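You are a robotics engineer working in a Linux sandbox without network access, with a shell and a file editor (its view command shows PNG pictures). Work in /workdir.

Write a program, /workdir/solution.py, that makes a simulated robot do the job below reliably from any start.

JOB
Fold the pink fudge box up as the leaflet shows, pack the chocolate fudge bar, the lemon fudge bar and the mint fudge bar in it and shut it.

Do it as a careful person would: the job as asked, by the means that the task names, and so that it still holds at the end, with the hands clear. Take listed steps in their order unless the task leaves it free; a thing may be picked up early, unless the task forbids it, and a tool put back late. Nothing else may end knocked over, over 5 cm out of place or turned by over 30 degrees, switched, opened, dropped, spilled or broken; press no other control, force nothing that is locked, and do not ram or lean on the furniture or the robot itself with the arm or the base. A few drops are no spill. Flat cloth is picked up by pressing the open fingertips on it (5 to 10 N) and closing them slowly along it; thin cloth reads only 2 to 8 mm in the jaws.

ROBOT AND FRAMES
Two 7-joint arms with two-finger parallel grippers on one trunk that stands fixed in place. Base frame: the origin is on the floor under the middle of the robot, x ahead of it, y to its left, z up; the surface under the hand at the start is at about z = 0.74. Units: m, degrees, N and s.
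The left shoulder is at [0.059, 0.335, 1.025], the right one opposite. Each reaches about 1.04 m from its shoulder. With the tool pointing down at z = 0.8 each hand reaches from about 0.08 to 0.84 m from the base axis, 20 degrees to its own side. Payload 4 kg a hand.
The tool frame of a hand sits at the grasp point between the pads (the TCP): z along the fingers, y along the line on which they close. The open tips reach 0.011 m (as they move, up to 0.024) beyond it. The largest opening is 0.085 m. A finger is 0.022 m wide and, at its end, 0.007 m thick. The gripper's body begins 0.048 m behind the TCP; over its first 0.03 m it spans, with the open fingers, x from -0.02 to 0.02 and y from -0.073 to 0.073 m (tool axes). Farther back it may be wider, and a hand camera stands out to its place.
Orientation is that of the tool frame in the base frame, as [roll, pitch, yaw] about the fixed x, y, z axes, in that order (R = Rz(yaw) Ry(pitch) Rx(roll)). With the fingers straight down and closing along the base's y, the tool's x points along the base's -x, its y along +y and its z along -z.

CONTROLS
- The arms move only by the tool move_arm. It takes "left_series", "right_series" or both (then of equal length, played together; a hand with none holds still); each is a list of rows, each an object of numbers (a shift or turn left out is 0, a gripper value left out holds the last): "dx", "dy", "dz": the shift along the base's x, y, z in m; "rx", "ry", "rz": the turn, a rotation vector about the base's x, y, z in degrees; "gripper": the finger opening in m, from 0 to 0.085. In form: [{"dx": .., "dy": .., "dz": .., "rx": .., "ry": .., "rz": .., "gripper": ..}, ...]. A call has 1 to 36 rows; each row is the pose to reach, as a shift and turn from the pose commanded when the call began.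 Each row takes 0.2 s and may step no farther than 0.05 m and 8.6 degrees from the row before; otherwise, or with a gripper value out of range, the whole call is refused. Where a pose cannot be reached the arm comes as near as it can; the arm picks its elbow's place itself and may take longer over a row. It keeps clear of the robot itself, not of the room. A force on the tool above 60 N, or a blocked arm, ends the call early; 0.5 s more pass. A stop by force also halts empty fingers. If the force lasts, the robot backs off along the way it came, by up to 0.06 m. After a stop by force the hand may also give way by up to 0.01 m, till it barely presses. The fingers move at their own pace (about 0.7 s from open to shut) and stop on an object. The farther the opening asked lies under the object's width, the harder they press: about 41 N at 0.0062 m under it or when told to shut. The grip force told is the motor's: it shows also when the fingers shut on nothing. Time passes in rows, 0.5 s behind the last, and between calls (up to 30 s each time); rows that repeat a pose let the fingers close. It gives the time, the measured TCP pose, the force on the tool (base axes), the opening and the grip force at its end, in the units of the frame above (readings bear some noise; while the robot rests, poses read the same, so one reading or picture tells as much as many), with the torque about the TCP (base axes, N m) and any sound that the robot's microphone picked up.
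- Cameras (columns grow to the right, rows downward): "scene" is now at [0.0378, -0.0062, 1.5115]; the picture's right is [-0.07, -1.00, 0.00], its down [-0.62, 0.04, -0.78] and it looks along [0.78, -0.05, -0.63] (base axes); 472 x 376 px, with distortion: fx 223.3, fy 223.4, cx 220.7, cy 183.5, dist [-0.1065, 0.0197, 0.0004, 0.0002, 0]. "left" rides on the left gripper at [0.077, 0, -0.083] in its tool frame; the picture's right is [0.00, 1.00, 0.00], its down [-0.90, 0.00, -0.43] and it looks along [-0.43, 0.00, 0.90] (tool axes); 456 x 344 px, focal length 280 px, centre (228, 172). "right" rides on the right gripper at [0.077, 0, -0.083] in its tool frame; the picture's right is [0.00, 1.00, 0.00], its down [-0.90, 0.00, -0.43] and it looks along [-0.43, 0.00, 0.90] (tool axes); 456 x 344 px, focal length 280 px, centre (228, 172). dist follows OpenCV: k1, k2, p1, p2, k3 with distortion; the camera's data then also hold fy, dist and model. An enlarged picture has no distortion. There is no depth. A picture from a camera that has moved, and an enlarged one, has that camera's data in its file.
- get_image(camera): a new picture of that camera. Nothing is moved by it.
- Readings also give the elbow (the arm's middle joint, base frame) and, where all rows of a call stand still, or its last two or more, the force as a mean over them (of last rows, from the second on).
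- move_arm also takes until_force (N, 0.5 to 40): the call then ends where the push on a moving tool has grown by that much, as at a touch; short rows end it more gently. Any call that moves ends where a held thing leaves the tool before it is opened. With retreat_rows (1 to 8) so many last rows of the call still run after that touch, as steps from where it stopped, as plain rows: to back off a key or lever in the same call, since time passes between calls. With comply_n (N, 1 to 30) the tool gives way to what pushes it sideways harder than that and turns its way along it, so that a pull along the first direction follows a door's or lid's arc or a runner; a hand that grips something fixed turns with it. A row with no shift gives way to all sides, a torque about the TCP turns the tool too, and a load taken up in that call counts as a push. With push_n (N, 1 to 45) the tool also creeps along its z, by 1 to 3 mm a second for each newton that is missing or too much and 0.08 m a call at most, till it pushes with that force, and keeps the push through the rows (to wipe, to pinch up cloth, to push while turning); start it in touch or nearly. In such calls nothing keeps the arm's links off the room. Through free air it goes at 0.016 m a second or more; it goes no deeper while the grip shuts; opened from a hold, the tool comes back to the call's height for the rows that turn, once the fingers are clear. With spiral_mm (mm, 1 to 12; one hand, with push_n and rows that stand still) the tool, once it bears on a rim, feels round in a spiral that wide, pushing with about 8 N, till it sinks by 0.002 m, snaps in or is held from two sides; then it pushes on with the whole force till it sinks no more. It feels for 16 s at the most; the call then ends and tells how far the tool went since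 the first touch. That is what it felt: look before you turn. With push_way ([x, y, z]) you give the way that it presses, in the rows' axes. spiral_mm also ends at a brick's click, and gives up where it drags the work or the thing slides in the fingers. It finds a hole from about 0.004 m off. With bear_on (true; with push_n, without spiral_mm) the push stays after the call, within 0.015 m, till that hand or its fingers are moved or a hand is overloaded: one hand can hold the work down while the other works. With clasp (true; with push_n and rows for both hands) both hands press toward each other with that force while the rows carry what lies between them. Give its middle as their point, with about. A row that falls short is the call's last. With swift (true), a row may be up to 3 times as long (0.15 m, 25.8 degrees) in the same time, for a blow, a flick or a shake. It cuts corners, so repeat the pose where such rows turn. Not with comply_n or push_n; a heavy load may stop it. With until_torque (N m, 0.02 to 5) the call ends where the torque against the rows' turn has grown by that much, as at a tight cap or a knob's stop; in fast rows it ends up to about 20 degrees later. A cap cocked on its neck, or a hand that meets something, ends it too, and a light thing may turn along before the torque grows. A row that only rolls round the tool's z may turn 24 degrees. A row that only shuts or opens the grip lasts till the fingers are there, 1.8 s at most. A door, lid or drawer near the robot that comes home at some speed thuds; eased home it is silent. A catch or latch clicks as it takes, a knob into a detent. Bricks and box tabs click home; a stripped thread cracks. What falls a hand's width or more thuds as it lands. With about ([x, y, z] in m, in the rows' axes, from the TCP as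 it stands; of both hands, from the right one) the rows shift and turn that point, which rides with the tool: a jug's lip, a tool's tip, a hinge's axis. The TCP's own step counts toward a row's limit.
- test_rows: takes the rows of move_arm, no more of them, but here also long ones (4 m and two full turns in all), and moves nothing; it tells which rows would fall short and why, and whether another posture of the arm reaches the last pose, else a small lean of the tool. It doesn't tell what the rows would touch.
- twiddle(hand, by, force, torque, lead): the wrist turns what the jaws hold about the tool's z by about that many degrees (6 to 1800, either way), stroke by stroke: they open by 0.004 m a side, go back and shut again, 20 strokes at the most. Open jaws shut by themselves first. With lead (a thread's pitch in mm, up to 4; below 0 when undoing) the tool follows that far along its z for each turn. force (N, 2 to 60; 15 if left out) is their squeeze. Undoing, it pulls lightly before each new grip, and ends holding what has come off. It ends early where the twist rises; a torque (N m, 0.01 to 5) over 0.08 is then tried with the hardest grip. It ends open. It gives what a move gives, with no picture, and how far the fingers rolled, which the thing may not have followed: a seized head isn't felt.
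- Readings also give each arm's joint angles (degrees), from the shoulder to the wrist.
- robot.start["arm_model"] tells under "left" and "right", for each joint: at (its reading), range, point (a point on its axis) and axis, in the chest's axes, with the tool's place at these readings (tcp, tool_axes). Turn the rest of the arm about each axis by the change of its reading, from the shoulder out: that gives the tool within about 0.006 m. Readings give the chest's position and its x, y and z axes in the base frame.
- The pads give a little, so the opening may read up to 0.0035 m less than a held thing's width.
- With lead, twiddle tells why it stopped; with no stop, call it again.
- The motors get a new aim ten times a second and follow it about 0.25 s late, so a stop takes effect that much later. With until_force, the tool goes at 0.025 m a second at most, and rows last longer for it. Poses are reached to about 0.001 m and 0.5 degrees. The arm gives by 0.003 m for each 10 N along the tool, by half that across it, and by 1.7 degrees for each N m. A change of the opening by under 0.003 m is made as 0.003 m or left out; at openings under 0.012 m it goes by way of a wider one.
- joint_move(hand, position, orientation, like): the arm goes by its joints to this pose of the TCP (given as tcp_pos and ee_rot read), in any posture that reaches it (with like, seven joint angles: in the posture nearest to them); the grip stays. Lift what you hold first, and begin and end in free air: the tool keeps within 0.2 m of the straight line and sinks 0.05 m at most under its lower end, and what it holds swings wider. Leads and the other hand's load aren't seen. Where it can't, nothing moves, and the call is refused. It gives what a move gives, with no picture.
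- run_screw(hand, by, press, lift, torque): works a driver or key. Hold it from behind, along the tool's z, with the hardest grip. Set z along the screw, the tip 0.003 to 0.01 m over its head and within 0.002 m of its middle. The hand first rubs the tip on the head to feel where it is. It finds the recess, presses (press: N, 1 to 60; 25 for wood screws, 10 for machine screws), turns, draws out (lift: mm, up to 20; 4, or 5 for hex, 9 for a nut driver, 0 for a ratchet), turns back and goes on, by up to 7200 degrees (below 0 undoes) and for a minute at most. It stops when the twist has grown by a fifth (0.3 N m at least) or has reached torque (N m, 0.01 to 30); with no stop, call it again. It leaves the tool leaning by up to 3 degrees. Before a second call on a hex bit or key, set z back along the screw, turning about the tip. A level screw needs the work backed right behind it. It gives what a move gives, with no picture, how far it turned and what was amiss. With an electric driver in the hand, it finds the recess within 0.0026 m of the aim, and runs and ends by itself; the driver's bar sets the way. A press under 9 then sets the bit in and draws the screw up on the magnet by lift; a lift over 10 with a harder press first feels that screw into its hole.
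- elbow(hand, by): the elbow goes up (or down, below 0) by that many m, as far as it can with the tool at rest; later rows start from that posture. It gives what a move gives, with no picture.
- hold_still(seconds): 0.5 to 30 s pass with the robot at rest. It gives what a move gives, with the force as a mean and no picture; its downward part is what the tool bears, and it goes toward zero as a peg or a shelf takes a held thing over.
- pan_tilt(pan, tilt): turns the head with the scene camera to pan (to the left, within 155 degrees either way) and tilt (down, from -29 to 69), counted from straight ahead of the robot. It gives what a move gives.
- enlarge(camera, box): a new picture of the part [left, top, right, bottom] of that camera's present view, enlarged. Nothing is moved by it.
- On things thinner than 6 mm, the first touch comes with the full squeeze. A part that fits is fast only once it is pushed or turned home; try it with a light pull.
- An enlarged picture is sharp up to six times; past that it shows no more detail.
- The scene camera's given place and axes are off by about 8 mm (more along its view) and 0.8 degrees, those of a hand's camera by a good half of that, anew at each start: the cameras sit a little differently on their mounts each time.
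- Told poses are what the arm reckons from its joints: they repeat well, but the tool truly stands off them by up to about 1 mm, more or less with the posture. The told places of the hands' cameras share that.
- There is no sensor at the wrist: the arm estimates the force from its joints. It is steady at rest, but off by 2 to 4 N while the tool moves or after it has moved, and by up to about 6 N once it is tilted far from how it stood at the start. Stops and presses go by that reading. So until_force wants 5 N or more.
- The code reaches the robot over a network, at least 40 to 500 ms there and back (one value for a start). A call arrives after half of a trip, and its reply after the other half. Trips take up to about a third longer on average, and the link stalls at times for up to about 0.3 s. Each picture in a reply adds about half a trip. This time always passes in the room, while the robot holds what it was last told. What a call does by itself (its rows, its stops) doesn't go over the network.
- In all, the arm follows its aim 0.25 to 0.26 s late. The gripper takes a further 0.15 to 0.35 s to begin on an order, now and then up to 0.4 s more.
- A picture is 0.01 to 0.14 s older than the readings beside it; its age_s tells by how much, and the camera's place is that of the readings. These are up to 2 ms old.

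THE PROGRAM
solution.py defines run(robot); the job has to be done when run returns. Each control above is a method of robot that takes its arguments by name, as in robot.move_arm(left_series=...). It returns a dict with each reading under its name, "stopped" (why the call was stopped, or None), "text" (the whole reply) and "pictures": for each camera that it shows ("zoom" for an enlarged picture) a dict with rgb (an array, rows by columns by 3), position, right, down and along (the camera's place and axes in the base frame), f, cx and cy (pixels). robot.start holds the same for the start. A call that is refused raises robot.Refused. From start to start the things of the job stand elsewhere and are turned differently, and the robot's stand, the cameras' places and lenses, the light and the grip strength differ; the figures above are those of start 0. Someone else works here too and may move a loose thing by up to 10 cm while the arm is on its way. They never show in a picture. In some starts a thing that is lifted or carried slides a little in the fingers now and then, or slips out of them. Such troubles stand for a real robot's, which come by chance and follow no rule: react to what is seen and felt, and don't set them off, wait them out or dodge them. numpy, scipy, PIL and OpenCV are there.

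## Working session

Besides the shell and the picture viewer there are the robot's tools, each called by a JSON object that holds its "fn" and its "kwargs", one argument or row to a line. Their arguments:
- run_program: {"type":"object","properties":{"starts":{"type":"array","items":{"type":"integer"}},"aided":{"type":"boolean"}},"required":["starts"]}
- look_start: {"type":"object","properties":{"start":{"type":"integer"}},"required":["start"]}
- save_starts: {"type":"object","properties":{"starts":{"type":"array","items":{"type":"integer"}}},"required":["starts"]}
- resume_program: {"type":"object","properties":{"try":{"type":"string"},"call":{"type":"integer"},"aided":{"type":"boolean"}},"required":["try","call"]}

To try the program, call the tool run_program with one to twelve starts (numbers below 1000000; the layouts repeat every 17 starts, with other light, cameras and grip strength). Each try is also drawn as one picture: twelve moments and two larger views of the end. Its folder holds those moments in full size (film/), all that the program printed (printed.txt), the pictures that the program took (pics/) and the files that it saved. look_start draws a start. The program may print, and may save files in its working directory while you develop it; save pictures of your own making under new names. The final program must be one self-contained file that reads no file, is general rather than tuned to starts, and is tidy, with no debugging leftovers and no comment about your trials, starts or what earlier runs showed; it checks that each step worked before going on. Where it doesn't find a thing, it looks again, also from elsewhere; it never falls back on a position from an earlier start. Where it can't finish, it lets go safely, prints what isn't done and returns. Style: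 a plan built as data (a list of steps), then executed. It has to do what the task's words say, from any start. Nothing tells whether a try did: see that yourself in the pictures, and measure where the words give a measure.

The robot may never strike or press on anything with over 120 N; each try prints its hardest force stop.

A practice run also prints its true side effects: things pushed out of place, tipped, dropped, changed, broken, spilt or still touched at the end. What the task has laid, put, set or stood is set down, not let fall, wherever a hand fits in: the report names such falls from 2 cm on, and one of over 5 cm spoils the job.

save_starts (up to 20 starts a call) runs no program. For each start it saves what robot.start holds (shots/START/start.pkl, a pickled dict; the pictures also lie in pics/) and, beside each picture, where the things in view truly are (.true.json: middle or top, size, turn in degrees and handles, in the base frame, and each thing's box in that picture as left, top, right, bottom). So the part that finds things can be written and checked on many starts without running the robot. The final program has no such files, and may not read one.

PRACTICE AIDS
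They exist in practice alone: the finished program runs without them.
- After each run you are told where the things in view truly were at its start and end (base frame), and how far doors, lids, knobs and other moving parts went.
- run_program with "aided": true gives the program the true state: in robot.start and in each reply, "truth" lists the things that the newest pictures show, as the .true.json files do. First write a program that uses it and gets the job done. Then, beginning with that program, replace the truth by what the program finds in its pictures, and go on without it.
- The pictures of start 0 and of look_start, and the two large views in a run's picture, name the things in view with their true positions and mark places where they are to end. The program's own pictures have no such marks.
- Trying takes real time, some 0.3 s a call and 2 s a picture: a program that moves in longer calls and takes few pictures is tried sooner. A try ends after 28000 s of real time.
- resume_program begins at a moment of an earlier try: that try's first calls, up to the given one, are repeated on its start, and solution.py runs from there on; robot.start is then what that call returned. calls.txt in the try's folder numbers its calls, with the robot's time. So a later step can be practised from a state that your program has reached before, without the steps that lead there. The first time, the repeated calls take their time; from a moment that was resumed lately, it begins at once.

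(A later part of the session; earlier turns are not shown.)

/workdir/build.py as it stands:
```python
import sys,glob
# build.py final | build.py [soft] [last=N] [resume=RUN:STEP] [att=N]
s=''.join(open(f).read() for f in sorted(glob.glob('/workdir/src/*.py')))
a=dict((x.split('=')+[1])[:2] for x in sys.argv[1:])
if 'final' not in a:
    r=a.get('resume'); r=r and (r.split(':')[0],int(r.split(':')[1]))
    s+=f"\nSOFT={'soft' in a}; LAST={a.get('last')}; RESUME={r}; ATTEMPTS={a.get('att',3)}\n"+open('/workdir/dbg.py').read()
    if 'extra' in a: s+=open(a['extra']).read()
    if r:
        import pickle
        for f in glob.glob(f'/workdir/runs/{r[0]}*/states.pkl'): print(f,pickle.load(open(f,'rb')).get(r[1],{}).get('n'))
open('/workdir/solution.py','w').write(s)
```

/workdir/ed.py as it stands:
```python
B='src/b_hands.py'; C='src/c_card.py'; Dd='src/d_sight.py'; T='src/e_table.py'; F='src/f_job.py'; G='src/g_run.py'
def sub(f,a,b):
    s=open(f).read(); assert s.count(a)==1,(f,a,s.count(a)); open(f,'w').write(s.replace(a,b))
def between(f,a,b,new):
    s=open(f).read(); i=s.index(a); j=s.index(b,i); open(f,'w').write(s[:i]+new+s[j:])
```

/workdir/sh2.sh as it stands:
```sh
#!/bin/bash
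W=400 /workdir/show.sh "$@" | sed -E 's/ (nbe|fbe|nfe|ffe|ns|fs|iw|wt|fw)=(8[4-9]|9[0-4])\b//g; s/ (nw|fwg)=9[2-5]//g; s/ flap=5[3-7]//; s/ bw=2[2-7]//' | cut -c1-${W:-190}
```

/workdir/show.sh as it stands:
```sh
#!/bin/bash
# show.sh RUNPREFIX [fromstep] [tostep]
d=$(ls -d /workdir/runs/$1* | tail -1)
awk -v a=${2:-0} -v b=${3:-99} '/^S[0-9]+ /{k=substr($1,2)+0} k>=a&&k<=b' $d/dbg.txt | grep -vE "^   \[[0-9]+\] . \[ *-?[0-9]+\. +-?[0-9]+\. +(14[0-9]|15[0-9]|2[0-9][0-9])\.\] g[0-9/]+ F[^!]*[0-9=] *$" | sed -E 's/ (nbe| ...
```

{"fn": "resume_program", "kwargs": {
  "try": "runs/061_start27",
  "call": 123,
  "aided": true
}}

```text
start 27: the program ran to its end; ended at 358 s after 46 calls; force stops 0; side effects: none; picture: runs/062_start27/film.png
truly, at the start (base frame, m): pink fudge box middle [0.554, 0.184, 0.741], turned 24.0 degrees; chocolate fudge bar middle [0.79, 0.249, 0.753], turned -21.0 degrees; pink fudge box inside top [0.554, 0.185, 0.743], turned 24.0 degrees; lemon fudge bar middle [0.645, -0.085, 0.753], turned -169.0 degrees; mint fudge bar middle [0.667, -0.229, 0.753], turned -148.0 degrees; pink fudge box back wall middle [0.509, 0.287, 0.741], turned to -0.0 degrees (shut 90.0, open 0.0); pink fudge box left back ear middle [0.411, 0.243, 0.741], turned to 0.0 degrees (shut 90.0, open 0.0); pink fudge box left side middle [0.456, 0.141, 0.741], turned to -0.0 degrees (shut 90.0, open 0.0); pink fudge box lid middle [0.466, 0.385, 0.741], turned to -0.0 degrees (shut 90.0, open 0.0); pink fudge box left lid wing middle [0.376, 0.349, 0.741], turned to 0.0 degrees (shut 90.0, open 0.0); pink fudge box right back ear middle [0.607, 0.329, 0.741], turned to 0.0 degrees (shut 90.0, open 0.0); pink fudge box right side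 middle [0.652, 0.227, 0.741], turned to 0.0 degrees (shut 90.0, open 0.0); pink fudge box right lid wing middle [0.554, 0.426, 0.741], turned to 0.0 degrees (shut 90.0, open 0.0); pink fudge box front wall middle [0.599, 0.081, 0.741], turned to -0.0 degrees (shut 90.0, open 0.0); pink fudge box left front ear middle [0.501, 0.038, 0.741], turned to -0.0 degrees (shut 90.0, open 0.0); pink fudge box lid flap middle [0.425, 0.478, 0.741], turned to 0.0 degrees (shut 90.0, open 0.0)
truly, at the end (base frame, m): pink fudge box middle [0.521, 0.124, 0.742], turned 10.0 degrees; chocolate fudge bar middle [0.79, 0.249, 0.753], turned -21.0 degrees; pink fudge box inside top [0.52, 0.125, 0.743], turned 10.0 degrees; lemon fudge bar middle [0.645, -0.085, 0.753], turned -169.0 degrees; mint fudge bar middle [0.667, -0.229, 0.753], turned -148.0 degrees; small cake tier middle [0.49, -0.535, 0.764], turned -90.0 degrees; cake pillar middle [0.48, -0.457, 0.767], turned -90.0 degrees; cake pillar middle [0.548, -0.457, 0.767], turned -90.0 degrees; pink fudge box lid flap middle [0.464, 0.44, 0.742], turned to 0.8 degrees (shut 90.0, open 0.0); letter r tile middle [0.628, 0.55, 0.753], turned -86.0 degrees; cake pillar middle [0.48, -0.395, 0.767], turned -90.0 degrees; cake pillar middle [0.548, -0.395, 0.767], turned -90.0 degrees; letter o tile middle [0.628, 0.493, 0.753], turned -81.0 degrees; medium cake tier middle [0.68, -0.47, 0.782], turned -70.0 degrees; letter p tile middle [0.693, 0.55, 0.753], turned -97.0 degrees; letter t tile middle [0.693, 0.493, 0.753], turned -81.0 degrees
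truly, parts that move: pink fudge box back wall turns from 90 (shut) to 0 (open) degrees: -0 at the start, -2.7 to 0.3 on the way, -0 at the end; pink fudge box left back ear turns from 90 (shut) to 0 (open) degrees: 0 at the start, -26.6 to 148.2 on the way, 86.7 at the end; pink fudge box left side turns from 90 (shut) to 0 (open) degrees: -0 at the start, -0 to 145.8 on the way, 86.7 at the end; pink fudge box lid turns from 90 (shut) to 0 (open) degrees: -0 at the start, -0.3 to -0 on the way, 0 at the end; pink fudge box left lid wing turns from 90 (shut) to 0 (open) degrees: 0 at the start, 0 to 0.7 on the way, 0.7 at the end; pink fudge box right back ear turns from 90 (shut) to 0 (open) degrees: 0 at the start, -18.5 to 147.4 on the way, 85.8 at the end; pink fudge box right side turns from 90 (shut) to 0 (open) degrees: 0 at the start, 0 to 142.9 on the way, 81 at the end; pink fudge box right lid wing turns from 90 (shut) to 0 (open) degrees: 0 at the start, 0 to 0.3 on the way, 0.3 at the end
[140] Could not fold the front wall up: what the fingers held slipped out.
[169] finished
[169] t=358 err [ 0.7 -1.7] 0.1 nfe=87 fbe=86 ns=87 fw=40 fs=81 nbe=87 ffe=86
```

```bash
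cd /workdir && ./sh2.sh 062_start27 8 8 | tail -42
```

```text
S8 [124] t=279 fold the front wall up
 [125] r [4 -24 14] g0/18 F[-0 1 -1] err [1.4 -3.4] -0.3 ns=82 fs=81 
 [126] r [4 -24 64] g0/18 F[-0 -0 -0] err [1.4 -3.4] -0.3 ns=82 fs=81 
 [130] r [82 -53 71] g40/0 F[0 -1 1] err [1.4 -3.4] -0.3 ns=82 fs=81 
 L[131] sup 259 0.93 err [0.3 -1.9] -0.2 ns=82 fs=81
 [132] r [82 -52 20] g40/0 F[-1 -1 -1] err [0.3 -1.9] -0.2 ns=82 fs=81 
 [133] r [82 -53 18] g3/18 F[-1 -1 0] err [0.3 -2.9] -0.2 fs=81 
 [134] r [81 -54 24] g3/19 F[-0 -1 -0] err [0.3 -1.9] -0.2 bw=-2 fw=2 fs=81 
 [135] r [82 -57 40] g3/18 F[-0 0 0] err [1.3 -3.9] 0.8 bw=-2 fw=4 fs=81 wt=2 
 [136] r [82 -61 58] g3/17 F[-1 -0 -1] err [1.3 -6.9] 0.8 bw=-2 fw=4 fs=81 wt=2 iw=2 
 [137] r [82 -65 75] g3/18 F[-2 -0 -0] err [1.2 -10.9] 0.8 bw=-3 fw=4 fs=81 wt=2 iw=2 
 [138] r [83 -69 92] g3/18 F[-0 1 0] err [1.1 -17.9] 0.8 bw=-3 fw=4 fs=81 wt=2 iw=2 
 [139] r [83 -74 105] g3/18 F[-1 1 -0] err [1 -24.9] -0.2 bw=-3 fw=4 fs=81 wt=2 iw=2 
 [140] r [83 -80 113] g0/18 F[-0 0 -2] err [-18.4 -52.7] 10.8 ns=74 fs=81 stopped in row 2 (right hand): the held thing left the tool
!! Could not fold the front wall up: what the fingers held slipped out.
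 [141] r [83 -81 144] g0/18 F[-0 2 -0] err [-18.4 -52.7] 10.8 ns=74 fs=81 stopped in row 1 (right hand): the held thing left the tool
 [145] r [83 -52 69] g40/0 F[-1 -1 1] err [-18.4 -52.7] 10.8 ns=74 fs=81 
 L[146] sup 217 0.81 err [0.6 -2.4] -0.2 ns=74 fs=81
 [149] r [83 -52 69] g40/0 F[-2 -1 1] err [0.6 -2.4] -0.2 ns=74 fs=81 
 L[150] sup 264 0.85 err [0.3 -2.2] -0.1 ns=74 fs=81
 [151] r [83 -52 20] g40/0 F[-0 -1 1] err [0.3 -2.2] -0.1 ns=74 fs=81 
 [152] r [83 -52 18] g3/18 F[0 -1 3] err [1.5 -3 ] -0.1 fs=81 
 [153] r [83 -53 23] g3/18 F[0 -1 -1] err [1.3 -2 ] -0.1 bw=-2 fw=2 fs=81 
 [154] r [82 -56 40] g3/19 F[-1 -0 -0] err [1.5 -3 ] 0.9 bw=-2 fw=4 fs=81 wt=2 
 [155] r [82 -60 57] g3/18 F[-0 1 -1] err [1.2 -7.1] -0.1 bw=-2 fw=4 fs=81 wt=2 iw=2 
 [156] r [82 -65 75] g3/18 F[-0 0 -0] err [0.1 -12.4] 0.9 bw=-2 fw=4 fs=81 wt=2 iw=2 
 [157] r [83 -69 90] g3/18 F[-0 1 -1] err [1.2 -18.3] -0.1 bw=-2 fw=4 fs=81 wt=2 iw=2 
 [158] r [82 -74 105] g3/19 F[0 1 -0] err [0.4 -25.6] 0.9 bw=-2 fw=4 fs=81 wt=2 iw=2 
 [159] r [82 -80 111] g3/18 F[-1 2 0] err [0.2 -35.8] 0.9 bw=-2 fw=8 fs=81 wt=4 iw=4 
 [160] r [82 -87 109] g3/18 F[-1 3 3] err [0.4 -47.9] 0.9 bw=-2 fw=15 fs=81 wt=9 iw=8 
 [161] r [83 -93 98] g3/18 F[-1 2 2] err [1.3 -58.9] 1.9 bw=-2 fw=30 fs=81 wt=10 iw=9 
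 [162] r [83 -95 80] g3/18 F[-1 3 0] err [1.8 -61.9] 2.9 bw=-2 fw=44 fs=81 wt=9 iw=8 
 [163] r [83 -96 60] g3/17 F[-0 3 2] err [1.7 -60.9] 3.9 bw=-2 fw=56 fs=81 wt=9 iw=8 
 [164] r [83 -95 41] g3/18 F[0 2 2] err [2.5 -59.7] 3.9 bw=-2 fw=74 fs=81 
 [165] r [83 -95 41] g3/17 F[-0 2 2] err [2.5 -59.7] 3.9 bw=-2 fw=74 fs=81 
 [166] r [83 -52 109] g40/0 F[0 -1 -0] err [0.3 -2.2] -0.1 fw=40 fs=81 
 L[169] sup 364 0.95 front wall 40/40 err [0.7 -1.7] 0.1 fw=40 fs=81
!! finished
!! t=358 err [0.7 -1.7] 0.1 fw=40 fs=81
```

```bash
cd /workdir && python3 build.py
```

```text
(no output)
```

{"fn": "run_program", "kwargs": {
  "starts": [19,20,38,40,24,29,30,31,32,33],
  "aided": true
}}

```text
start 19: the program ran to its end; ended at 808 s after 360 calls; force stops 0; side effects: none; picture: runs/063_start19/film.png
truly, at the start (base frame, m): pink fudge box middle [0.589, -0.007, 0.741], turned 155.0 degrees; chocolate fudge bar middle [0.795, 0.188, 0.753], turned -78.0 degrees; pink fudge box inside top [0.588, -0.008, 0.743], turned 155.0 degrees; lemon fudge bar middle [0.813, -0.007, 0.753], turned -88.0 degrees; mint fudge bar middle [0.794, -0.137, 0.753], turned -71.0 degrees; pink fudge box left lid wing middle [0.581, -0.249, 0.741], turned to 0.0 degrees (shut 90.0, open 0.0); pink fudge box lid middle [0.495, -0.205, 0.741], turned to -0.0 degrees (shut 90.0, open 0.0); cake pillar middle [0.53, -0.395, 0.767], turned -90.0 degrees; pink fudge box lid flap middle [0.451, -0.297, 0.741], turned to 0.0 degrees (shut 90.0, open 0.0); cake pillar middle [0.598, -0.395, 0.767], turned -90.0 degrees; pink fudge box left back ear middle [0.637, -0.153, 0.741], turned to 0.0 degrees (shut 90.0, open 0.0); pink fudge box back wall middle [0.54, -0.108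, 0.741], turned to -0.0 degrees (shut 90.0, open 0.0); pink fudge box right lid wing middle [0.406, -0.166, 0.741], turned to 0.0 degrees (shut 90.0, open 0.0); cake pillar middle [0.53, -0.457, 0.767], turned -90.0 degrees; cake pillar middle [0.598, -0.457, 0.767], turned -90.0 degrees; pink fudge box right back ear middle [0.444, -0.062, 0.741], turned to 0.0 degrees (shut 90.0, open 0.0)
truly, at the end (base frame, m): pink fudge box middle [0.551, 0.073, 0.741], turned 179.0 degrees; chocolate fudge bar middle [0.551, 0.124, 0.756], turned -2.0 degrees; pink fudge box inside top [0.551, 0.071, 0.743], turned 179.0 degrees; lemon fudge bar middle [0.55, 0.079, 0.756], turned -1.0 degrees; mint fudge bar middle [0.55, 0.028, 0.756], turned 180.0 degrees; small cake tier middle [0.54, -0.535, 0.764], turned -90.0 degrees; cake pillar middle [0.53, -0.457, 0.767], turned -90.0 degrees; cake pillar middle [0.598, -0.457, 0.767], turned -90.0 degrees; cake pillar middle [0.53, -0.395, 0.767], turned -90.0 degrees; cake pillar middle [0.598, -0.395, 0.767], turned -90.0 degrees; letter r tile middle [0.678, 0.55, 0.753], turned -86.0 degrees; letter o tile middle [0.678, 0.493, 0.753], turned -81.0 degrees; medium cake tier middle [0.73, -0.47, 0.782], turned -70.0 degrees; letter p tile middle [0.743, 0.55, 0.753], turned -97.0 degrees; letter t tile middle [0.743, 0.493, 0.753], turned -81.0 degrees; embosser rail middle [0.698, 0.755, 0.761], turned -90.0 degrees
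truly, parts that move: pink fudge box left lid wing turns from 90 (shut) to 0 (open) degrees: 0 at the start, 0 to 160.6 on the way, 93.2 at the end; pink fudge box lid turns from 90 (shut) to 0 (open) degrees: -0 at the start, -1 to 93.2 on the way, 93.2 at the end; pink fudge box lid flap turns from 90 (shut) to 0 (open) degrees: 0 at the start, 0 to 110.8 on the way, 86.5 at the end; pink fudge box left back ear turns from 90 (shut) to 0 (open) degrees: 0 at the start, -17.4 to 148.1 on the way, 89.4 at the end; pink fudge box back wall turns from 90 (shut) to 0 (open) degrees: -0 at the start, -2.1 to 90.5 on the way, 87.6 at the end; pink fudge box right lid wing turns from 90 (shut) to 0 (open) degrees: 0 at the start, 0 to 157.5 on the way, 91.7 at the end; pink fudge box right back ear turns from 90 (shut) to 0 (open) degrees: 0 at the start, -26.6 to 149.9 on the way, 89.4 at the end; pink fudge box right side turns from 90 (shut) to 0 (open) degrees: -0 at the start, -0 to 145.8 on the way, 89.4 at the end
[360] finished
[360] t=808 err [ 1.1 -0.1] -0.3 fwg=93 lid=93 flap=86 fbe=89 bw=88 nw=92 nbe=89 ns=89 fs=89 fw=89 nfe=90 wt=92 ffe=90 iw=87 ch[  1. -51.  16.]/-1/0 le[ 1. -6. 16.]/0/0 mi[ 0. 45. 16.]/1/0

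start 20: the program ran to its end; ended at 887 s after 334 calls; force stops 0; side effects: none; picture: runs/063_start20/film.png
truly, at the start (base frame, m): pink fudge box middle [0.539, 0.253, 0.741], turned -179.0 degrees; chocolate fudge bar middle [0.695, 0.276, 0.753], turned -85.0 degrees; pink fudge box inside top [0.539, 0.251, 0.743], turned -179.0 degrees; lemon fudge bar middle [0.696, 0.121, 0.753], turned -95.0 degrees; mint fudge bar middle [0.695, -0.029, 0.753], turned -90.0 degrees; pink fudge box inner wall middle [0.535, 0.423, 0.741], turned to -0.0 degrees (shut 90.0, open 0.0); pink fudge box wall top middle [0.536, 0.394, 0.741], turned to -0.0 degrees (shut 90.0, open 0.0); letter o tile middle [0.578, 0.643, 0.753], turned -81.0 degrees; pink fudge box front wall middle [0.537, 0.365, 0.741], turned to -0.0 degrees (shut 90.0, open 0.0); pink fudge box right lid wing middle [0.448, 0.028, 0.741], turned to 0.0 degrees (shut 90.0, open 0.0); letter t tile middle [0.643, 0.643, 0.753], turned -81.0 degrees; pink fudge box left front ear middle [0.643, 0.368, 0.741], turned to -0.0 degrees (shut 90.0, open 0.0); pink fudge box right front ear middle [0.43, 0.363, 0.741], turned to -0.0 degrees (shut 90.0, open 0.0); letter r tile middle [0.578, 0.7, 0.753], turned -86.0 degrees; pink fudge box lid flap middle [0.547, -0.068, 0.741], turned to 0.0 degrees (shut 90.0, open 0.0); letter p tile middle [0.643, 0.7, 0.753], turned -97.0 degrees
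truly, at the end (base frame, m): pink fudge box middle [0.45, 0.247, 0.741], turned 180.0 degrees; chocolate fudge bar middle [0.453, 0.299, 0.756], turned 179.0 degrees; pink fudge box inside top [0.45, 0.245, 0.743], turned 180.0 degrees; lemon fudge bar middle [0.451, 0.251, 0.756], turned 179.0 degrees; mint fudge bar middle [0.45, 0.201, 0.756], turned 179.0 degrees; letter o tile middle [0.578, 0.643, 0.753], turned -81.0 degrees; letter r tile middle [0.578, 0.7, 0.753], turned -86.0 degrees; small cake tier middle [0.44, -0.385, 0.764], turned -90.0 degrees; letter t tile middle [0.643, 0.643, 0.753], turned -81.0 degrees; pink fudge box wall top middle [0.451, 0.331, 0.792], turned to 94.0 degrees (shut 90.0, open 0.0); letter p tile middle [0.643, 0.7, 0.753], turned -97.0 degrees; pink fudge box front wall middle [0.451, 0.334, 0.767], turned to 89.5 degrees (shut 90.0, open 0.0); pink fudge box left front ear middle [0.503, 0.33, 0.767], turned to 89.6 degrees (shut 90.0, open 0.0); pink fudge box inner wall middle [0.451, 0.327, 0.767], turned to 85.2 degrees (shut 90.0, open 0.0); pink fudge box lid flap middle [0.451, 0.322, 0.768], turned to 86.0 degrees (shut 90.0, open 0.0); pink fudge box right front ear middle [0.398, 0.331, 0.767], turned to 89.6 degrees (shut 90.0, open 0.0)
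truly, parts that move: pink fudge box inner wall turns from 90 (shut) to 0 (open) degrees: -0 at the start, -0.2 to 109.5 on the way, 85.2 at the end; pink fudge box wall top turns from 90 (shut) to 0 (open) degrees: -0 at the start, -0.1 to 98 on the way, 94 at the end; pink fudge box front wall turns from 90 (shut) to 0 (open) degrees: -0 at the start, -0 to 90.6 on the way, 89.5 at the end; pink fudge box right lid wing turns from 90 (shut) to 0 (open) degrees: 0 at the start, 0 to 160 on the way, 93.5 at the end; pink fudge box left front ear turns from 90 (shut) to 0 (open) degrees: -0 at the start, -18.3 to 148.9 on the way, 89.6 at the end; pink fudge box right front ear turns from 90 (shut) to 0 (open) degrees: -0 at the start, -32.9 to 149.8 on the way, 89.6 at the end; pink fudge box lid flap turns from 90 (shut) to 0 (open) degrees: 0 at the start, 0 to 111 on the way, 86 at the end; pink fudge box back wall turns from 90 (shut) to 0 (open) degrees: -0 at the start, -1.9 to 90.1 on the way, 87.6 at the end
[334] finished
[334] t=886 err [2.  0.6] 0.1 nw=94 iw=85 wt=94 flap=86 nfe=90 fw=90 bw=88 nbe=90 lid=94 fbe=90 ns=90 fs=90 fwg=93 ffe=90 ch[ -3. -52.  16.]/-1/0 le[-1. -4. 16.]/-1/0 mi[-0. 46. 16.]/-1/0

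start 38: the program ran to its end; ended at 800 s after 367 calls; force stops 0; side effects: none; picture: runs/063_start38/film.png
truly, at the start (base frame, m): pink fudge box middle [0.607, 0.24, 0.741], turned 165.0 degrees; chocolate fudge bar middle [0.816, 0.257, 0.753], turned -87.0 degrees; pink fudge box inside top [0.606, 0.239, 0.743], turned 165.0 degrees; lemon fudge bar middle [0.809, 0.105, 0.753], turned -101.0 degrees; mint fudge bar middle [0.799, -0.139, 0.753], turned 103.0 degrees; pink fudge box lid flap middle [0.524, -0.071, 0.741], turned to 0.0 degrees (shut 90.0, open 0.0); pink fudge box lid middle [0.551, 0.028, 0.741], turned to 0.0 degrees (shut 90.0, open 0.0); cake pillar middle [0.53, -0.295, 0.767], turned -90.0 degrees; pink fudge box left lid wing middle [0.643, 0.0, 0.741], turned to 0.0 degrees (shut 90.0, open 0.0); cake pillar middle [0.598, -0.295, 0.767], turned -90.0 degrees; pink fudge box right lid wing middle [0.456, 0.05, 0.741], turned to 0.0 degrees (shut 90.0, open 0.0); pink fudge box right side middle [0.503, 0.268, 0.741], turned to -0.0 degrees (shut 90.0, open 0.0); pink fudge box right front ear middle [0.532, 0.376, 0.741], turned to -0.0 degrees (shut 90.0, open 0.0); cake pillar middle [0.53, -0.357, 0.767], turned -90.0 degrees; cake pillar middle [0.598, -0.357, 0.767], turned -90.0 degrees; pink fudge box back wall middle [0.578, 0.132, 0.741], turned to -0.0 degrees (shut 90.0, open 0.0)
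truly, at the end (base frame, m): pink fudge box middle [0.551, 0.176, 0.741], turned 179.0 degrees; pink fudge box inside top [0.551, 0.174, 0.743], turned 179.0 degrees; lemon fudge bar middle [0.552, 0.182, 0.756], turned 179.0 degrees; mint fudge bar middle [0.551, 0.131, 0.756], turned -1.0 degrees; small cake tier middle [0.54, -0.435, 0.764], turned -90.0 degrees; letter o tile middle [0.678, 0.593, 0.753], turned -81.0 degrees; cake pillar middle [0.53, -0.357, 0.767], turned -90.0 degrees; letter r tile middle [0.678, 0.65, 0.753], turned -86.0 degrees; cake pillar middle [0.598, -0.357, 0.767], turned -90.0 degrees; letter t tile middle [0.743, 0.593, 0.753], turned -81.0 degrees; cake pillar middle [0.53, -0.295, 0.767], turned -90.0 degrees; letter p tile middle [0.743, 0.65, 0.753], turned -97.0 degrees; pink fudge box wall top middle [0.552, 0.259, 0.793], turned to 90.1 degrees (shut 90.0, open 0.0); cake pillar middle [0.598, -0.295, 0.767], turned -90.0 degrees; pink fudge box right front ear middle [0.5, 0.26, 0.767], turned to 89.6 degrees (shut 90.0, open 0.0); pink fudge box front wall middle [0.552, 0.263, 0.767], turned to 89.4 degrees (shut 90.0, open 0.0)
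truly, parts that move: pink fudge box lid flap turns from 90 (shut) to 0 (open) degrees: 0 at the start, 0 to 109.2 on the way, 86.4 at the end; pink fudge box lid turns from 90 (shut) to 0 (open) degrees: 0 at the start, -1.1 to 93.3 on the way, 93.3 at the end; pink fudge box left lid wing turns from 90 (shut) to 0 (open) degrees: 0 at the start, 0 to 159.6 on the way, 92.4 at the end; pink fudge box right lid wing turns from 90 (shut) to 0 (open) degrees: 0 at the start, 0 to 158.6 on the way, 92.3 at the end; pink fudge box right side turns from 90 (shut) to 0 (open) degrees: -0 at the start, -0 to 146.5 on the way, 89.9 at the end; pink fudge box right front ear turns from 90 (shut) to 0 (open) degrees: -0 at the start, -27.9 to 148.3 on the way, 89.6 at the end; pink fudge box back wall turns from 90 (shut) to 0 (open) degrees: -0 at the start, -2 to 90.5 on the way, 87.6 at the end; pink fudge box inner wall turns from 90 (shut) to 0 (open) degrees: 0 at the start, -0.3 to 108.8 on the way, 89.1 at the end
[304] Could not pack the mint fudge bar: what the fingers held slipped out.
[316] Could not pack the mint fudge bar: what the fingers held slipped out.
[367] finished
[367] t=799 err [0.8 1.8] -0.1 flap=86 lid=93 fwg=92 nw=92 nfe=90 iw=89 wt=90 bw=88 nbe=90 ns=90 fbe=90 fs=89 fw=89 ffe=90 ch[ -1. -53.  16.]/-1/0 le[-1. -6. 16.]/0/0 mi[-1. 45. 16.]/0/0

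start 40: the program ran to its end; ended at 789 s after 336 calls; force stops 0; side effects: none; picture: runs/063_start40/film.png
truly, at the start (base frame, m): pink fudge box middle [0.537, 0.161, 0.741], turned 3.0 degrees; chocolate fudge bar middle [0.744, 0.292, 0.753], turned -84.0 degrees; pink fudge box inside top [0.537, 0.163, 0.743], turned 3.0 degrees; lemon fudge bar middle [0.767, 0.14, 0.753], turned -90.0 degrees; mint fudge bar middle [0.665, -0.16, 0.753], turned -151.0 degrees; pink fudge box lid middle [0.525, 0.38, 0.741], turned to 0.0 degrees (shut 90.0, open 0.0); pink fudge box left lid wing middle [0.428, 0.378, 0.741], turned to 0.0 degrees (shut 90.0, open 0.0); pink fudge box lid flap middle [0.519, 0.482, 0.741], turned to -0.0 degrees (shut 90.0, open 0.0); pink fudge box back wall middle [0.53, 0.273, 0.741], turned to 0.0 degrees (shut 90.0, open 0.0); pink fudge box inner wall middle [0.546, -0.008, 0.741], turned to 0.0 degrees (shut 90.0, open 0.0); pink fudge box left front ear middle [0.436, 0.043, 0.741], turned to -0.0 degrees (shut 90.0, open 0.0); pink fudge box left back ear middle [0.424, 0.267, 0.741], turned to 0.0 degrees (shut 90.0, open 0.0); pink fudge box wall top middle [0.544, 0.02, 0.741], turned to 0.0 degrees (shut 90.0, open 0.0); pink fudge box right lid wing middle [0.621, 0.389, 0.741], turned to 0.0 degrees (shut 90.0, open 0.0); pink fudge box front wall middle [0.543, 0.049, 0.741], turned to -0.0 degrees (shut 90.0, open 0.0); pink fudge box right back ear middle [0.637, 0.279, 0.741], turned to 0.0 degrees (shut 90.0, open 0.0)
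truly, at the end (base frame, m): pink fudge box middle [0.503, 0.164, 0.741], turned 0.0 degrees; chocolate fudge bar middle [0.5, 0.111, 0.756], turned -179.0 degrees; pink fudge box inside top [0.503, 0.166, 0.743], turned 0.0 degrees; lemon fudge bar middle [0.501, 0.159, 0.756], turned -180.0 degrees; mint fudge bar middle [0.499, 0.21, 0.756], turned 180.0 degrees; small cake tier middle [0.49, -0.435, 0.764], turned -90.0 degrees; letter o tile middle [0.628, 0.593, 0.753], turned -81.0 degrees; letter r tile middle [0.628, 0.65, 0.753], turned -86.0 degrees; cake pillar middle [0.48, -0.357, 0.767], turned -90.0 degrees; cake pillar middle [0.548, -0.357, 0.767], turned -90.0 degrees; letter t tile middle [0.693, 0.593, 0.753], turned -81.0 degrees; letter p tile middle [0.693, 0.65, 0.753], turned -97.0 degrees; cake pillar middle [0.48, -0.295, 0.767], turned -90.0 degrees; cake pillar middle [0.548, -0.295, 0.767], turned -90.0 degrees; medium cake tier middle [0.68, -0.37, 0.782], turned -70.0 degrees; brass thumb nut middle [0.758, 0.64, 0.749], turned 90.0 degrees
truly, parts that move: pink fudge box lid turns from 90 (shut) to 0 (open) degrees: 0 at the start, -1.6 to 93.2 on the way, 93.2 at the end; pink fudge box left lid wing turns from 90 (shut) to 0 (open) degrees: 0 at the start, 0 to 160.7 on the way, 93.8 at the end; pink fudge box lid flap turns from 90 (shut) to 0 (open) degrees: -0 at the start, -0 to 108.2 on the way, 86.5 at the end; pink fudge box back wall turns from 90 (shut) to 0 (open) degrees: 0 at the start, -2.1 to 90.2 on the way, 87.6 at the end; pink fudge box inner wall turns from 90 (shut) to 0 (open) degrees: 0 at the start, -0.6 to 106.2 on the way, 89.5 at the end; pink fudge box left front ear turns from 90 (shut) to 0 (open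) degrees: -0 at the start, -27.9 to 150.5 on the way, 89.6 at the end; pink fudge box left back ear turns from 90 (shut) to 0 (open) degrees: 0 at the start, -27.9 to 150.3 on the way, 89.4 at the end; pink fudge box wall top turns from 90 (shut) to 0 (open) degrees: 0 at the start, -0.2 to 98.2 on the way, 89.7 at the end
[336] finished
[336] t=789 err [ 0.3 -1.6] -0.1 flap=86 iw=90 nfe=90 wt=90 fw=89 nw=94 lid=93 fwg=94 ns=90 fs=89 bw=88 ffe=90 nbe=89 fbe=89 ch[  3. -53.  16.]/1/0 le[ 2. -5. 16.]/0/0 mi[ 4. 46. 16.]/0/0

start 24: the program ran to its end; ended at 863 s after 366 calls; force stops 2, the hardest at 60 N; side effects: none; picture: runs/063_start24/film.png
truly, at the start (base frame, m): pink fudge box middle [0.537, 0.165, 0.741], turned 21.0 degrees; chocolate fudge bar middle [0.73, 0.133, 0.753], turned 130.0 degrees; pink fudge box inside top [0.536, 0.167, 0.743], turned 21.0 degrees; lemon fudge bar middle [0.725, -0.094, 0.753], turned 83.0 degrees; mint fudge bar middle [0.598, -0.132, 0.753], turned 103.0 degrees; cake pillar middle [0.548, -0.345, 0.767], turned -90.0 degrees; cake pillar middle [0.48, -0.345, 0.767], turned -90.0 degrees; pink fudge box inner wall middle [0.597, 0.006, 0.741], turned to 0.0 degrees (shut 90.0, open 0.0); pink fudge box left front ear middle [0.477, 0.022, 0.741], turned to -0.0 degrees (shut 90.0, open 0.0); pink fudge box back wall middle [0.497, 0.27, 0.741], turned to 0.0 degrees (shut 90.0, open 0.0); pink fudge box lid middle [0.46, 0.37, 0.741], turned to 0.0 degrees (shut 90.0, open 0.0); cake pillar middle [0.548, -0.407, 0.767], turned -90.0 degrees; cake pillar middle [0.48, -0.407, 0.767], turned -90.0 degrees; pink fudge box left back ear middle [0.397, 0.232, 0.741], turned to 0.0 degrees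 (shut 90.0, open 0.0); pink fudge box wall top middle [0.587, 0.033, 0.741], turned to 0.0 degrees (shut 90.0, open 0.0); pink fudge box left lid wing middle [0.368, 0.339, 0.741], turned to 0.0 degrees (shut 90.0, open 0.0)
truly, at the end (base frame, m): pink fudge box middle [0.501, 0.181, 0.741], turned 0.0 degrees; chocolate fudge bar middle [0.501, 0.128, 0.756], turned -179.0 degrees; pink fudge box inside top [0.501, 0.182, 0.743], turned 0.0 degrees; lemon fudge bar middle [0.501, 0.173, 0.756], turned 1.0 degrees; small cake tier middle [0.49, -0.485, 0.764], turned -90.0 degrees; cake pillar middle [0.48, -0.407, 0.767], turned -90.0 degrees; letter r tile middle [0.628, 0.6, 0.753], turned -86.0 degrees; letter o tile middle [0.628, 0.543, 0.753], turned -81.0 degrees; cake pillar middle [0.548, -0.407, 0.767], turned -90.0 degrees; cake pillar middle [0.48, -0.345, 0.767], turned -90.0 degrees; letter p tile middle [0.693, 0.6, 0.753], turned -97.0 degrees; letter t tile middle [0.693, 0.543, 0.753], turned -81.0 degrees; cake pillar middle [0.548, -0.345, 0.767], turned -90.0 degrees; medium cake tier middle [0.68, -0.42, 0.782], turned -70.0 degrees; embosser rail middle [0.648, 0.805, 0.761], turned -90.0 degrees; brass thumb nut middle [0.758, 0.59, 0.749], turned 90.0 degrees
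truly, parts that move: pink fudge box inner wall turns from 90 (shut) to 0 (open) degrees: 0 at the start, 0 to 108.3 on the way, 90.4 at the end; pink fudge box left front ear turns from 90 (shut) to 0 (open) degrees: -0 at the start, -27.9 to 146.7 on the way, 89.6 at the end; pink fudge box back wall turns from 90 (shut) to 0 (open) degrees: 0 at the start, -2.1 to 90.5 on the way, 87.6 at the end; pink fudge box lid turns from 90 (shut) to 0 (open) degrees: 0 at the start, -1.2 to 93.1 on the way, 93.1 at the end; pink fudge box left back ear turns from 90 (shut) to 0 (open) degrees: 0 at the start, -27.9 to 149.4 on the way, 89.4 at the end; pink fudge box wall top turns from 90 (shut) to 0 (open) degrees: 0 at the start, -0.2 to 98.4 on the way, 88.8 at the end; pink fudge box left lid wing turns from 90 (shut) to 0 (open) degrees: 0 at the start, 0 to 160.5 on the way, 93.6 at the end; pink fudge box lid flap turns from 90 (shut) to 0 (open) degrees: -0 at the start, -0 to 108.5 on the way, 86.6 at the end
[224] Could not fold the near wing in: stopped in row 5 (left hand): the force on the tool passed its limit at 60 N (the readings are from after the stop); the commanded pose is now the measured one.
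[239] Could not fold the near wing in: stopped in row 5 (left hand): the force on the tool passed its limit at 60 N (the readings are from after the stop); the commanded pose is now the measured one.
[366] finished
[366] t=863 err [ 2.  -0.6] -0.3 flap=87 iw=90 nfe=90 wt=89 fwg=93 lid=93 ns=90 fw=89 bw=88 fs=89 nbe=89 ffe=90 fbe=90 nw=94 ch[ -0. -53.  16.]/1/0 le[-0. -8. 16.]/1/0 mi[-1. 45. 16.]/0/0

start 29: the program ran to its end; ended at 790 s after 367 calls; force stops 0; side effects: none; picture: runs/063_start29/film.png
truly, at the start (base frame, m): pink fudge box middle [0.606, 0.15, 0.741], turned 156.0 degrees; chocolate fudge bar middle [0.808, 0.321, 0.753], turned -80.0 degrees; pink fudge box inside top [0.605, 0.149, 0.743], turned 156.0 degrees; lemon fudge bar middle [0.795, 0.148, 0.753], turned -98.0 degrees; mint fudge bar middle [0.81, -0.059, 0.753], turned -94.0 degrees; pink fudge box lid flap middle [0.472, -0.143, 0.741], turned to 0.0 degrees (shut 90.0, open 0.0); cake pillar middle [0.53, -0.245, 0.767], turned -90.0 degrees; pink fudge box lid middle [0.515, -0.049, 0.741], turned to 0.0 degrees (shut 90.0, open 0.0); pink fudge box right lid wing middle [0.425, -0.012, 0.741], turned to 0.0 degrees (shut 90.0, open 0.0); pink fudge box right front ear middle [0.555, 0.297, 0.741], turned to -0.0 degrees (shut 90.0, open 0.0); cake pillar middle [0.598, -0.245, 0.767], turned -90.0 degrees; cake pillar middle [0.53, -0.307, 0.767], turned -90.0 degrees; pink fudge box left lid wing middle [0.602, -0.093, 0.741], turned to 0.0 degrees (shut 90.0, open 0.0); cake pillar middle [0.598, -0.307, 0.767], turned -90.0 degrees; pink fudge box right side middle [0.508, 0.195, 0.741], turned to -0.0 degrees (shut 90.0, open 0.0); pink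 fudge box back wall middle [0.559, 0.048, 0.741], turned to -0.0 degrees (shut 90.0, open 0.0)
truly, at the end (base frame, m): pink fudge box middle [0.554, 0.174, 0.741], turned 180.0 degrees; pink fudge box inside top [0.554, 0.173, 0.743], turned 180.0 degrees; lemon fudge bar middle [0.554, 0.177, 0.756], turned 180.0 degrees; small cake tier middle [0.54, -0.385, 0.764], turned -90.0 degrees; letter o tile middle [0.678, 0.643, 0.753], turned -81.0 degrees; letter r tile middle [0.678, 0.7, 0.753], turned -86.0 degrees; cake pillar middle [0.53, -0.307, 0.767], turned -90.0 degrees; letter t tile middle [0.743, 0.643, 0.753], turned -81.0 degrees; cake pillar middle [0.598, -0.307, 0.767], turned -90.0 degrees; letter p tile middle [0.743, 0.7, 0.753], turned -97.0 degrees; pink fudge box wall top middle [0.555, 0.258, 0.792], turned to 93.0 degrees (shut 90.0, open 0.0); pink fudge box right front ear middle [0.502, 0.258, 0.767], turned to 89.6 degrees (shut 90.0, open 0.0); pink fudge box front wall middle [0.555, 0.261, 0.767], turned to 89.5 degrees (shut 90.0, open 0.0); pink fudge box inner wall middle [0.555, 0.254, 0.767], turned to 86.2 degrees (shut 90.0, open 0.0); pink fudge box lid flap middle [0.555, 0.249, 0.769], turned to 86.4 degrees (shut 90.0, open 0.0); cake pillar middle [0.53, -0.245, 0.767], turned -90.0 degrees
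truly, parts that move: pink fudge box lid flap turns from 90 (shut) to 0 (open) degrees: 0 at the start, 0 to 110 on the way, 86.4 at the end; pink fudge box lid turns from 90 (shut) to 0 (open) degrees: 0 at the start, -1.1 to 93.4 on the way, 93.4 at the end; pink fudge box right lid wing turns from 90 (shut) to 0 (open) degrees: 0 at the start, 0 to 161.2 on the way, 93.5 at the end; pink fudge box right front ear turns from 90 (shut) to 0 (open) degrees: -0 at the start, -27.4 to 150.8 on the way, 89.6 at the end; pink fudge box left lid wing turns from 90 (shut) to 0 (open) degrees: 0 at the start, 0 to 160.1 on the way, 92.6 at the end; pink fudge box right side turns from 90 (shut) to 0 (open) degrees: -0 at the start, -0 to 146 on the way, 89.8 at the end; pink fudge box back wall turns from 90 (shut) to 0 (open) degrees: -0 at the start, -2.2 to 89.9 on the way, 87.6 at the end; pink fudge box inner wall turns from 90 (shut) to 0 (open) degrees: -0 at the start, -0.5 to 110.5 on the way, 86.2 at the end
[367] finished
[367] t=790 err [ 1.2 -0.5] 0.1 flap=86 lid=93 nw=94 fwg=93 bw=88 nfe=90 iw=86 nbe=90 fbe=89 ns=90 fs=90 fw=90 wt=93 ffe=90 ch[  0. -51.  16.]/-1/0 le[ 0. -3. 16.]/0/0 mi[-2. 47. 16.]/0/0

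start 30: the program ran to its end; ended at 951 s after 394 calls; force stops 0; side effects: none; picture: runs/063_start30/film.png
truly, at the start (base frame, m): pink fudge box middle [0.631, 0.049, 0.741], turned -177.0 degrees; chocolate fudge bar middle [0.851, 0.258, 0.753], turned -70.0 degrees; pink fudge box inside top [0.631, 0.047, 0.743], turned -177.0 degrees; lemon fudge bar middle [0.852, 0.029, 0.753], turned 103.0 degrees; mint fudge bar middle [0.85, -0.125, 0.753], turned -90.0 degrees; pink fudge box right lid wing middle [0.545, -0.178, 0.741], turned to 0.0 degrees (shut 90.0, open 0.0); pink fudge box right back ear middle [0.53, -0.068, 0.741], turned to 0.0 degrees (shut 90.0, open 0.0); pink fudge box lid middle [0.641, -0.17, 0.741], turned to 0.0 degrees (shut 90.0, open 0.0); pink fudge box lid flap middle [0.646, -0.272, 0.741], turned to 0.0 degrees (shut 90.0, open 0.0); pink fudge box right front ear middle [0.519, 0.157, 0.741], turned to -0.0 degrees (shut 90.0, open 0.0); pink fudge box back wall middle [0.636, -0.063, 0.741], turned to -0.0 degrees (shut 90.0, open 0.0); pink fudge box inner wall middle [0.623, 0.219, 0.741], turned to -0.0 degrees (shut 90.0, open 0.0); cake pillar middle [0.58, -0.395, 0.767], turned -90.0 degrees; pink fudge box wall top middle [0.625, 0.19, 0.741], turned to -0.0 degrees (shut 90.0, open 0.0); pink fudge box front wall middle [0.626, 0.161, 0.741], turned to -0.0 degrees (shut 90.0, open 0.0); pink fudge box right side middle [0.524, 0.044, 0.741], turned to 0.0 degrees (shut 90.0, open 0.0)
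truly, at the end (base frame, m): pink fudge box middle [0.605, 0.063, 0.741], turned -180.0 degrees; chocolate fudge bar middle [0.605, 0.114, 0.756], turned -2.0 degrees; pink fudge box inside top [0.605, 0.061, 0.743], turned -180.0 degrees; lemon fudge bar middle [0.605, 0.069, 0.756], turned 180.0 degrees; mint fudge bar middle [0.605, 0.018, 0.756], turned -180.0 degrees; small cake tier middle [0.59, -0.535, 0.764], turned -90.0 degrees; cake pillar middle [0.58, -0.457, 0.767], turned -90.0 degrees; cake pillar middle [0.58, -0.395, 0.767], turned -90.0 degrees; cake pillar middle [0.648, -0.457, 0.767], turned -90.0 degrees; cake pillar middle [0.648, -0.395, 0.767], turned -90.0 degrees; letter r tile middle [0.728, 0.55, 0.753], turned -86.0 degrees; letter o tile middle [0.728, 0.493, 0.753], turned -81.0 degrees; medium cake tier middle [0.78, -0.47, 0.782], turned -70.0 degrees; letter p tile middle [0.793, 0.55, 0.753], turned -97.0 degrees; embosser rail middle [0.748, 0.755, 0.761], turned -90.0 degrees; letter t tile middle [0.793, 0.493, 0.753], turned -81.0 degrees
truly, parts that move: pink fudge box right lid wing turns from 90 (shut) to 0 (open) degrees: 0 at the start, 0 to 158.4 on the way, 92.5 at the end; pink fudge box right back ear turns from 90 (shut) to 0 (open) degrees: 0 at the start, -25.7 to 148.8 on the way, 89.4 at the end; pink fudge box lid turns from 90 (shut) to 0 (open) degrees: 0 at the start, -1.2 to 93.4 on the way, 93.4 at the end; pink fudge box lid flap turns from 90 (shut) to 0 (open) degrees: 0 at the start, 0 to 108.4 on the way, 86.3 at the end; pink fudge box right front ear turns from 90 (shut) to 0 (open) degrees: -0 at the start, -25.8 to 148.7 on the way, 89.6 at the end; pink fudge box back wall turns from 90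 (shut) to 0 (open) degrees: -0 at the start, -2.1 to 89.8 on the way, 87.6 at the end; pink fudge box inner wall turns from 90 (shut) to 0 (open) degrees: -0 at the start, -0.7 to 108.8 on the way, 89.8 at the end; pink fudge box wall top turns from 90 (shut) to 0 (open) degrees: -0 at the start, -0.3 to 97.1 on the way, 89.4 at the end
[394] finished
[394] t=950 err [0.1 0.4] -0.1 nw=92 nbe=89 lid=93 flap=86 bw=88 ns=90 fwg=94 fbe=90 nfe=90 fs=89 fw=89 wt=89 iw=90 ffe=90 ch[ -0. -51.  16.]/-2/0 le[-0. -6. 16.]/-0/0 mi[ 0. 45. 16.]/0/0

start 31: the program ran to its end; ended at 967 s after 364 calls; force stops 0; side effects: none; picture: runs/063_start31/film.png
truly, at the start (base frame, m): pink fudge box middle [0.611, 0.097, 0.741], turned 148.0 degrees; chocolate fudge bar middle [0.802, 0.295, 0.753], turned -88.0 degrees; pink fudge box inside top [0.611, 0.096, 0.743], turned 148.0 degrees; lemon fudge bar middle [0.81, 0.09, 0.753], turned -90.0 degrees; mint fudge bar middle [0.801, -0.032, 0.753], turned -89.0 degrees; pink fudge box right front ear middle [0.58, 0.249, 0.741], turned to -0.0 degrees (shut 90.0, open 0.0); pink fudge box lid flap middle [0.442, -0.176, 0.741], turned to 0.0 degrees (shut 90.0, open 0.0); pink fudge box lid middle [0.496, -0.089, 0.741], turned to -0.0 degrees (shut 90.0, open 0.0); pink fudge box right lid wing middle [0.412, -0.041, 0.741], turned to 0.0 degrees (shut 90.0, open 0.0); pink fudge box left lid wing middle [0.577, -0.143, 0.741], turned to 0.0 degrees (shut 90.0, open 0.0); pink fudge box right side middle [0.52, 0.154, 0.741], turned to -0.0 degrees (shut 90.0, open 0.0); cake pillar middle [0.53, -0.295, 0.767], turned -90.0 degrees; pink fudge box back wall middle [0.552, 0.002, 0.741], turned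 to -0.0 degrees (shut 90.0, open 0.0); pink fudge box inner wall middle [0.701, 0.241, 0.741], turned to -0.0 degrees (shut 90.0, open 0.0); pink fudge box wall top middle [0.686, 0.217, 0.741], turned to -0.0 degrees (shut 90.0, open 0.0); pink fudge box front wall middle [0.671, 0.193, 0.741], turned to -0.0 degrees (shut 90.0, open 0.0)
truly, at the end (base frame, m): pink fudge box middle [0.551, 0.151, 0.741], turned 180.0 degrees; pink fudge box inside top [0.551, 0.149, 0.743], turned 180.0 degrees; mint fudge bar middle [0.549, 0.104, 0.756], turned 180.0 degrees; small cake tier middle [0.54, -0.435, 0.764], turned -90.0 degrees; letter o tile middle [0.678, 0.593, 0.753], turned -81.0 degrees; cake pillar middle [0.53, -0.357, 0.767], turned -90.0 degrees; letter r tile middle [0.678, 0.65, 0.753], turned -86.0 degrees; cake pillar middle [0.598, -0.357, 0.767], turned -90.0 degrees; letter t tile middle [0.743, 0.593, 0.753], turned -81.0 degrees; cake pillar middle [0.53, -0.295, 0.767], turned -90.0 degrees; letter p tile middle [0.743, 0.65, 0.753], turned -97.0 degrees; cake pillar middle [0.598, -0.295, 0.767], turned -90.0 degrees; medium cake tier middle [0.73, -0.37, 0.782], turned -70.0 degrees; pink fudge box wall top middle [0.551, 0.234, 0.792], turned to 91.7 degrees (shut 90.0, open 0.0); pink fudge box right front ear middle [0.499, 0.235, 0.767], turned to 89.6 degrees (shut 90.0, open 0.0); pink fudge box front wall middle [0.551, 0.238, 0.767], turned to 89.4 degrees (shut 90.0, open 0.0)
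truly, parts that move: pink fudge box right front ear turns from 90 (shut) to 0 (open) degrees: -0 at the start, -27.9 to 150.8 on the way, 89.6 at the end; pink fudge box lid flap turns from 90 (shut) to 0 (open) degrees: 0 at the start, 0 to 108.8 on the way, 86.5 at the end; pink fudge box lid turns from 90 (shut) to 0 (open) degrees: -0 at the start, -1 to 93.2 on the way, 93.2 at the end; pink fudge box right lid wing turns from 90 (shut) to 0 (open) degrees: 0 at the start, 0 to 159.2 on the way, 93.1 at the end; pink fudge box left lid wing turns from 90 (shut) to 0 (open) degrees: 0 at the start, 0 to 160 on the way, 93.4 at the end; pink fudge box right side turns from 90 (shut) to 0 (open) degrees: -0 at the start, -0 to 146.6 on the way, 89.6 at the end; pink fudge box back wall turns from 90 (shut) to 0 (open) degrees: -0 at the start, -2 to 90.4 on the way, 87.6 at the end; pink fudge box inner wall turns from 90 (shut) to 0 (open) degrees: -0 at the start, -0 to 109.4 on the way, 87.5 at the end
[364] finished
[364] t=966 err [-0.4 -0.4] 0.2 flap=86 lid=93 nw=93 fwg=93 bw=88 nbe=89 nfe=90 fbe=89 ns=90 fs=89 fw=89 wt=92 iw=88 ffe=90 ch[  2. -53.  16.]/-2/0 le[-2. -5. 16.]/-1/0 mi[ 2. 47. 16.]/0/0

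start 32: the program ran to its end; ended at 817 s after 358 calls; force stops 0; side effects: none; picture: runs/063_start32/film.png
truly, at the start (base frame, m): pink fudge box middle [0.592, 0.148, 0.741], turned -179.0 degrees; chocolate fudge bar middle [0.743, 0.193, 0.753], turned -85.0 degrees; pink fudge box inside top [0.592, 0.146, 0.743], turned -179.0 degrees; lemon fudge bar middle [0.759, 0.045, 0.753], turned -90.0 degrees; mint fudge bar middle [0.729, -0.229, 0.753], turned -108.0 degrees; pink fudge box inner wall middle [0.588, 0.318, 0.741], turned to -0.0 degrees (shut 90.0, open 0.0); pink fudge box wall top middle [0.588, 0.289, 0.741], turned to -0.0 degrees (shut 90.0, open 0.0); pink fudge box front wall middle [0.589, 0.26, 0.741], turned to -0.0 degrees (shut 90.0, open 0.0); pink fudge box right front ear middle [0.482, 0.258, 0.741], turned to -0.0 degrees (shut 90.0, open 0.0); pink fudge box left front ear middle [0.696, 0.263, 0.741], turned to -0.0 degrees (shut 90.0, open 0.0); pink fudge box right side middle [0.484, 0.146, 0.741], turned to -0.0 degrees (shut 90.0, open 0.0); pink fudge box left side middle [0.699, 0.151, 0.741], turned to -0.0 degrees (shut 90.0, open 0.0); pink fudge box right lid wing middle [0.5, -0.077, 0.741], turned to 0.0 degrees (shut 90.0, open 0.0); letter o tile middle [0.628, 0.543, 0.753], turned -81.0 degrees; letter t tile middle [0.693, 0.543, 0.753], turned -81.0 degrees; pink fudge box right back ear middle [0.487, 0.034, 0.741], turned to 0.0 degrees (shut 90.0, open 0.0)
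truly, at the end (base frame, m): pink fudge box middle [0.501, 0.154, 0.741], turned -180.0 degrees; chocolate fudge bar middle [0.499, 0.209, 0.756], turned 179.0 degrees; pink fudge box inside top [0.501, 0.153, 0.743], turned -180.0 degrees; lemon fudge bar middle [0.504, 0.162, 0.756], turned -1.0 degrees; mint fudge bar middle [0.499, 0.111, 0.756], turned -180.0 degrees; small cake tier middle [0.49, -0.485, 0.764], turned -90.0 degrees; cake pillar middle [0.48, -0.407, 0.767], turned -90.0 degrees; letter r tile middle [0.628, 0.6, 0.753], turned -86.0 degrees; letter o tile middle [0.628, 0.543, 0.753], turned -81.0 degrees; cake pillar middle [0.548, -0.407, 0.767], turned -90.0 degrees; cake pillar middle [0.48, -0.345, 0.767], turned -90.0 degrees; letter p tile middle [0.693, 0.6, 0.753], turned -97.0 degrees; letter t tile middle [0.693, 0.543, 0.753], turned -81.0 degrees; cake pillar middle [0.548, -0.345, 0.767], turned -90.0 degrees; medium cake tier middle [0.68, -0.42, 0.782], turned -70.0 degrees; embosser rail middle [0.648, 0.805, 0.761], turned -90.0 degrees
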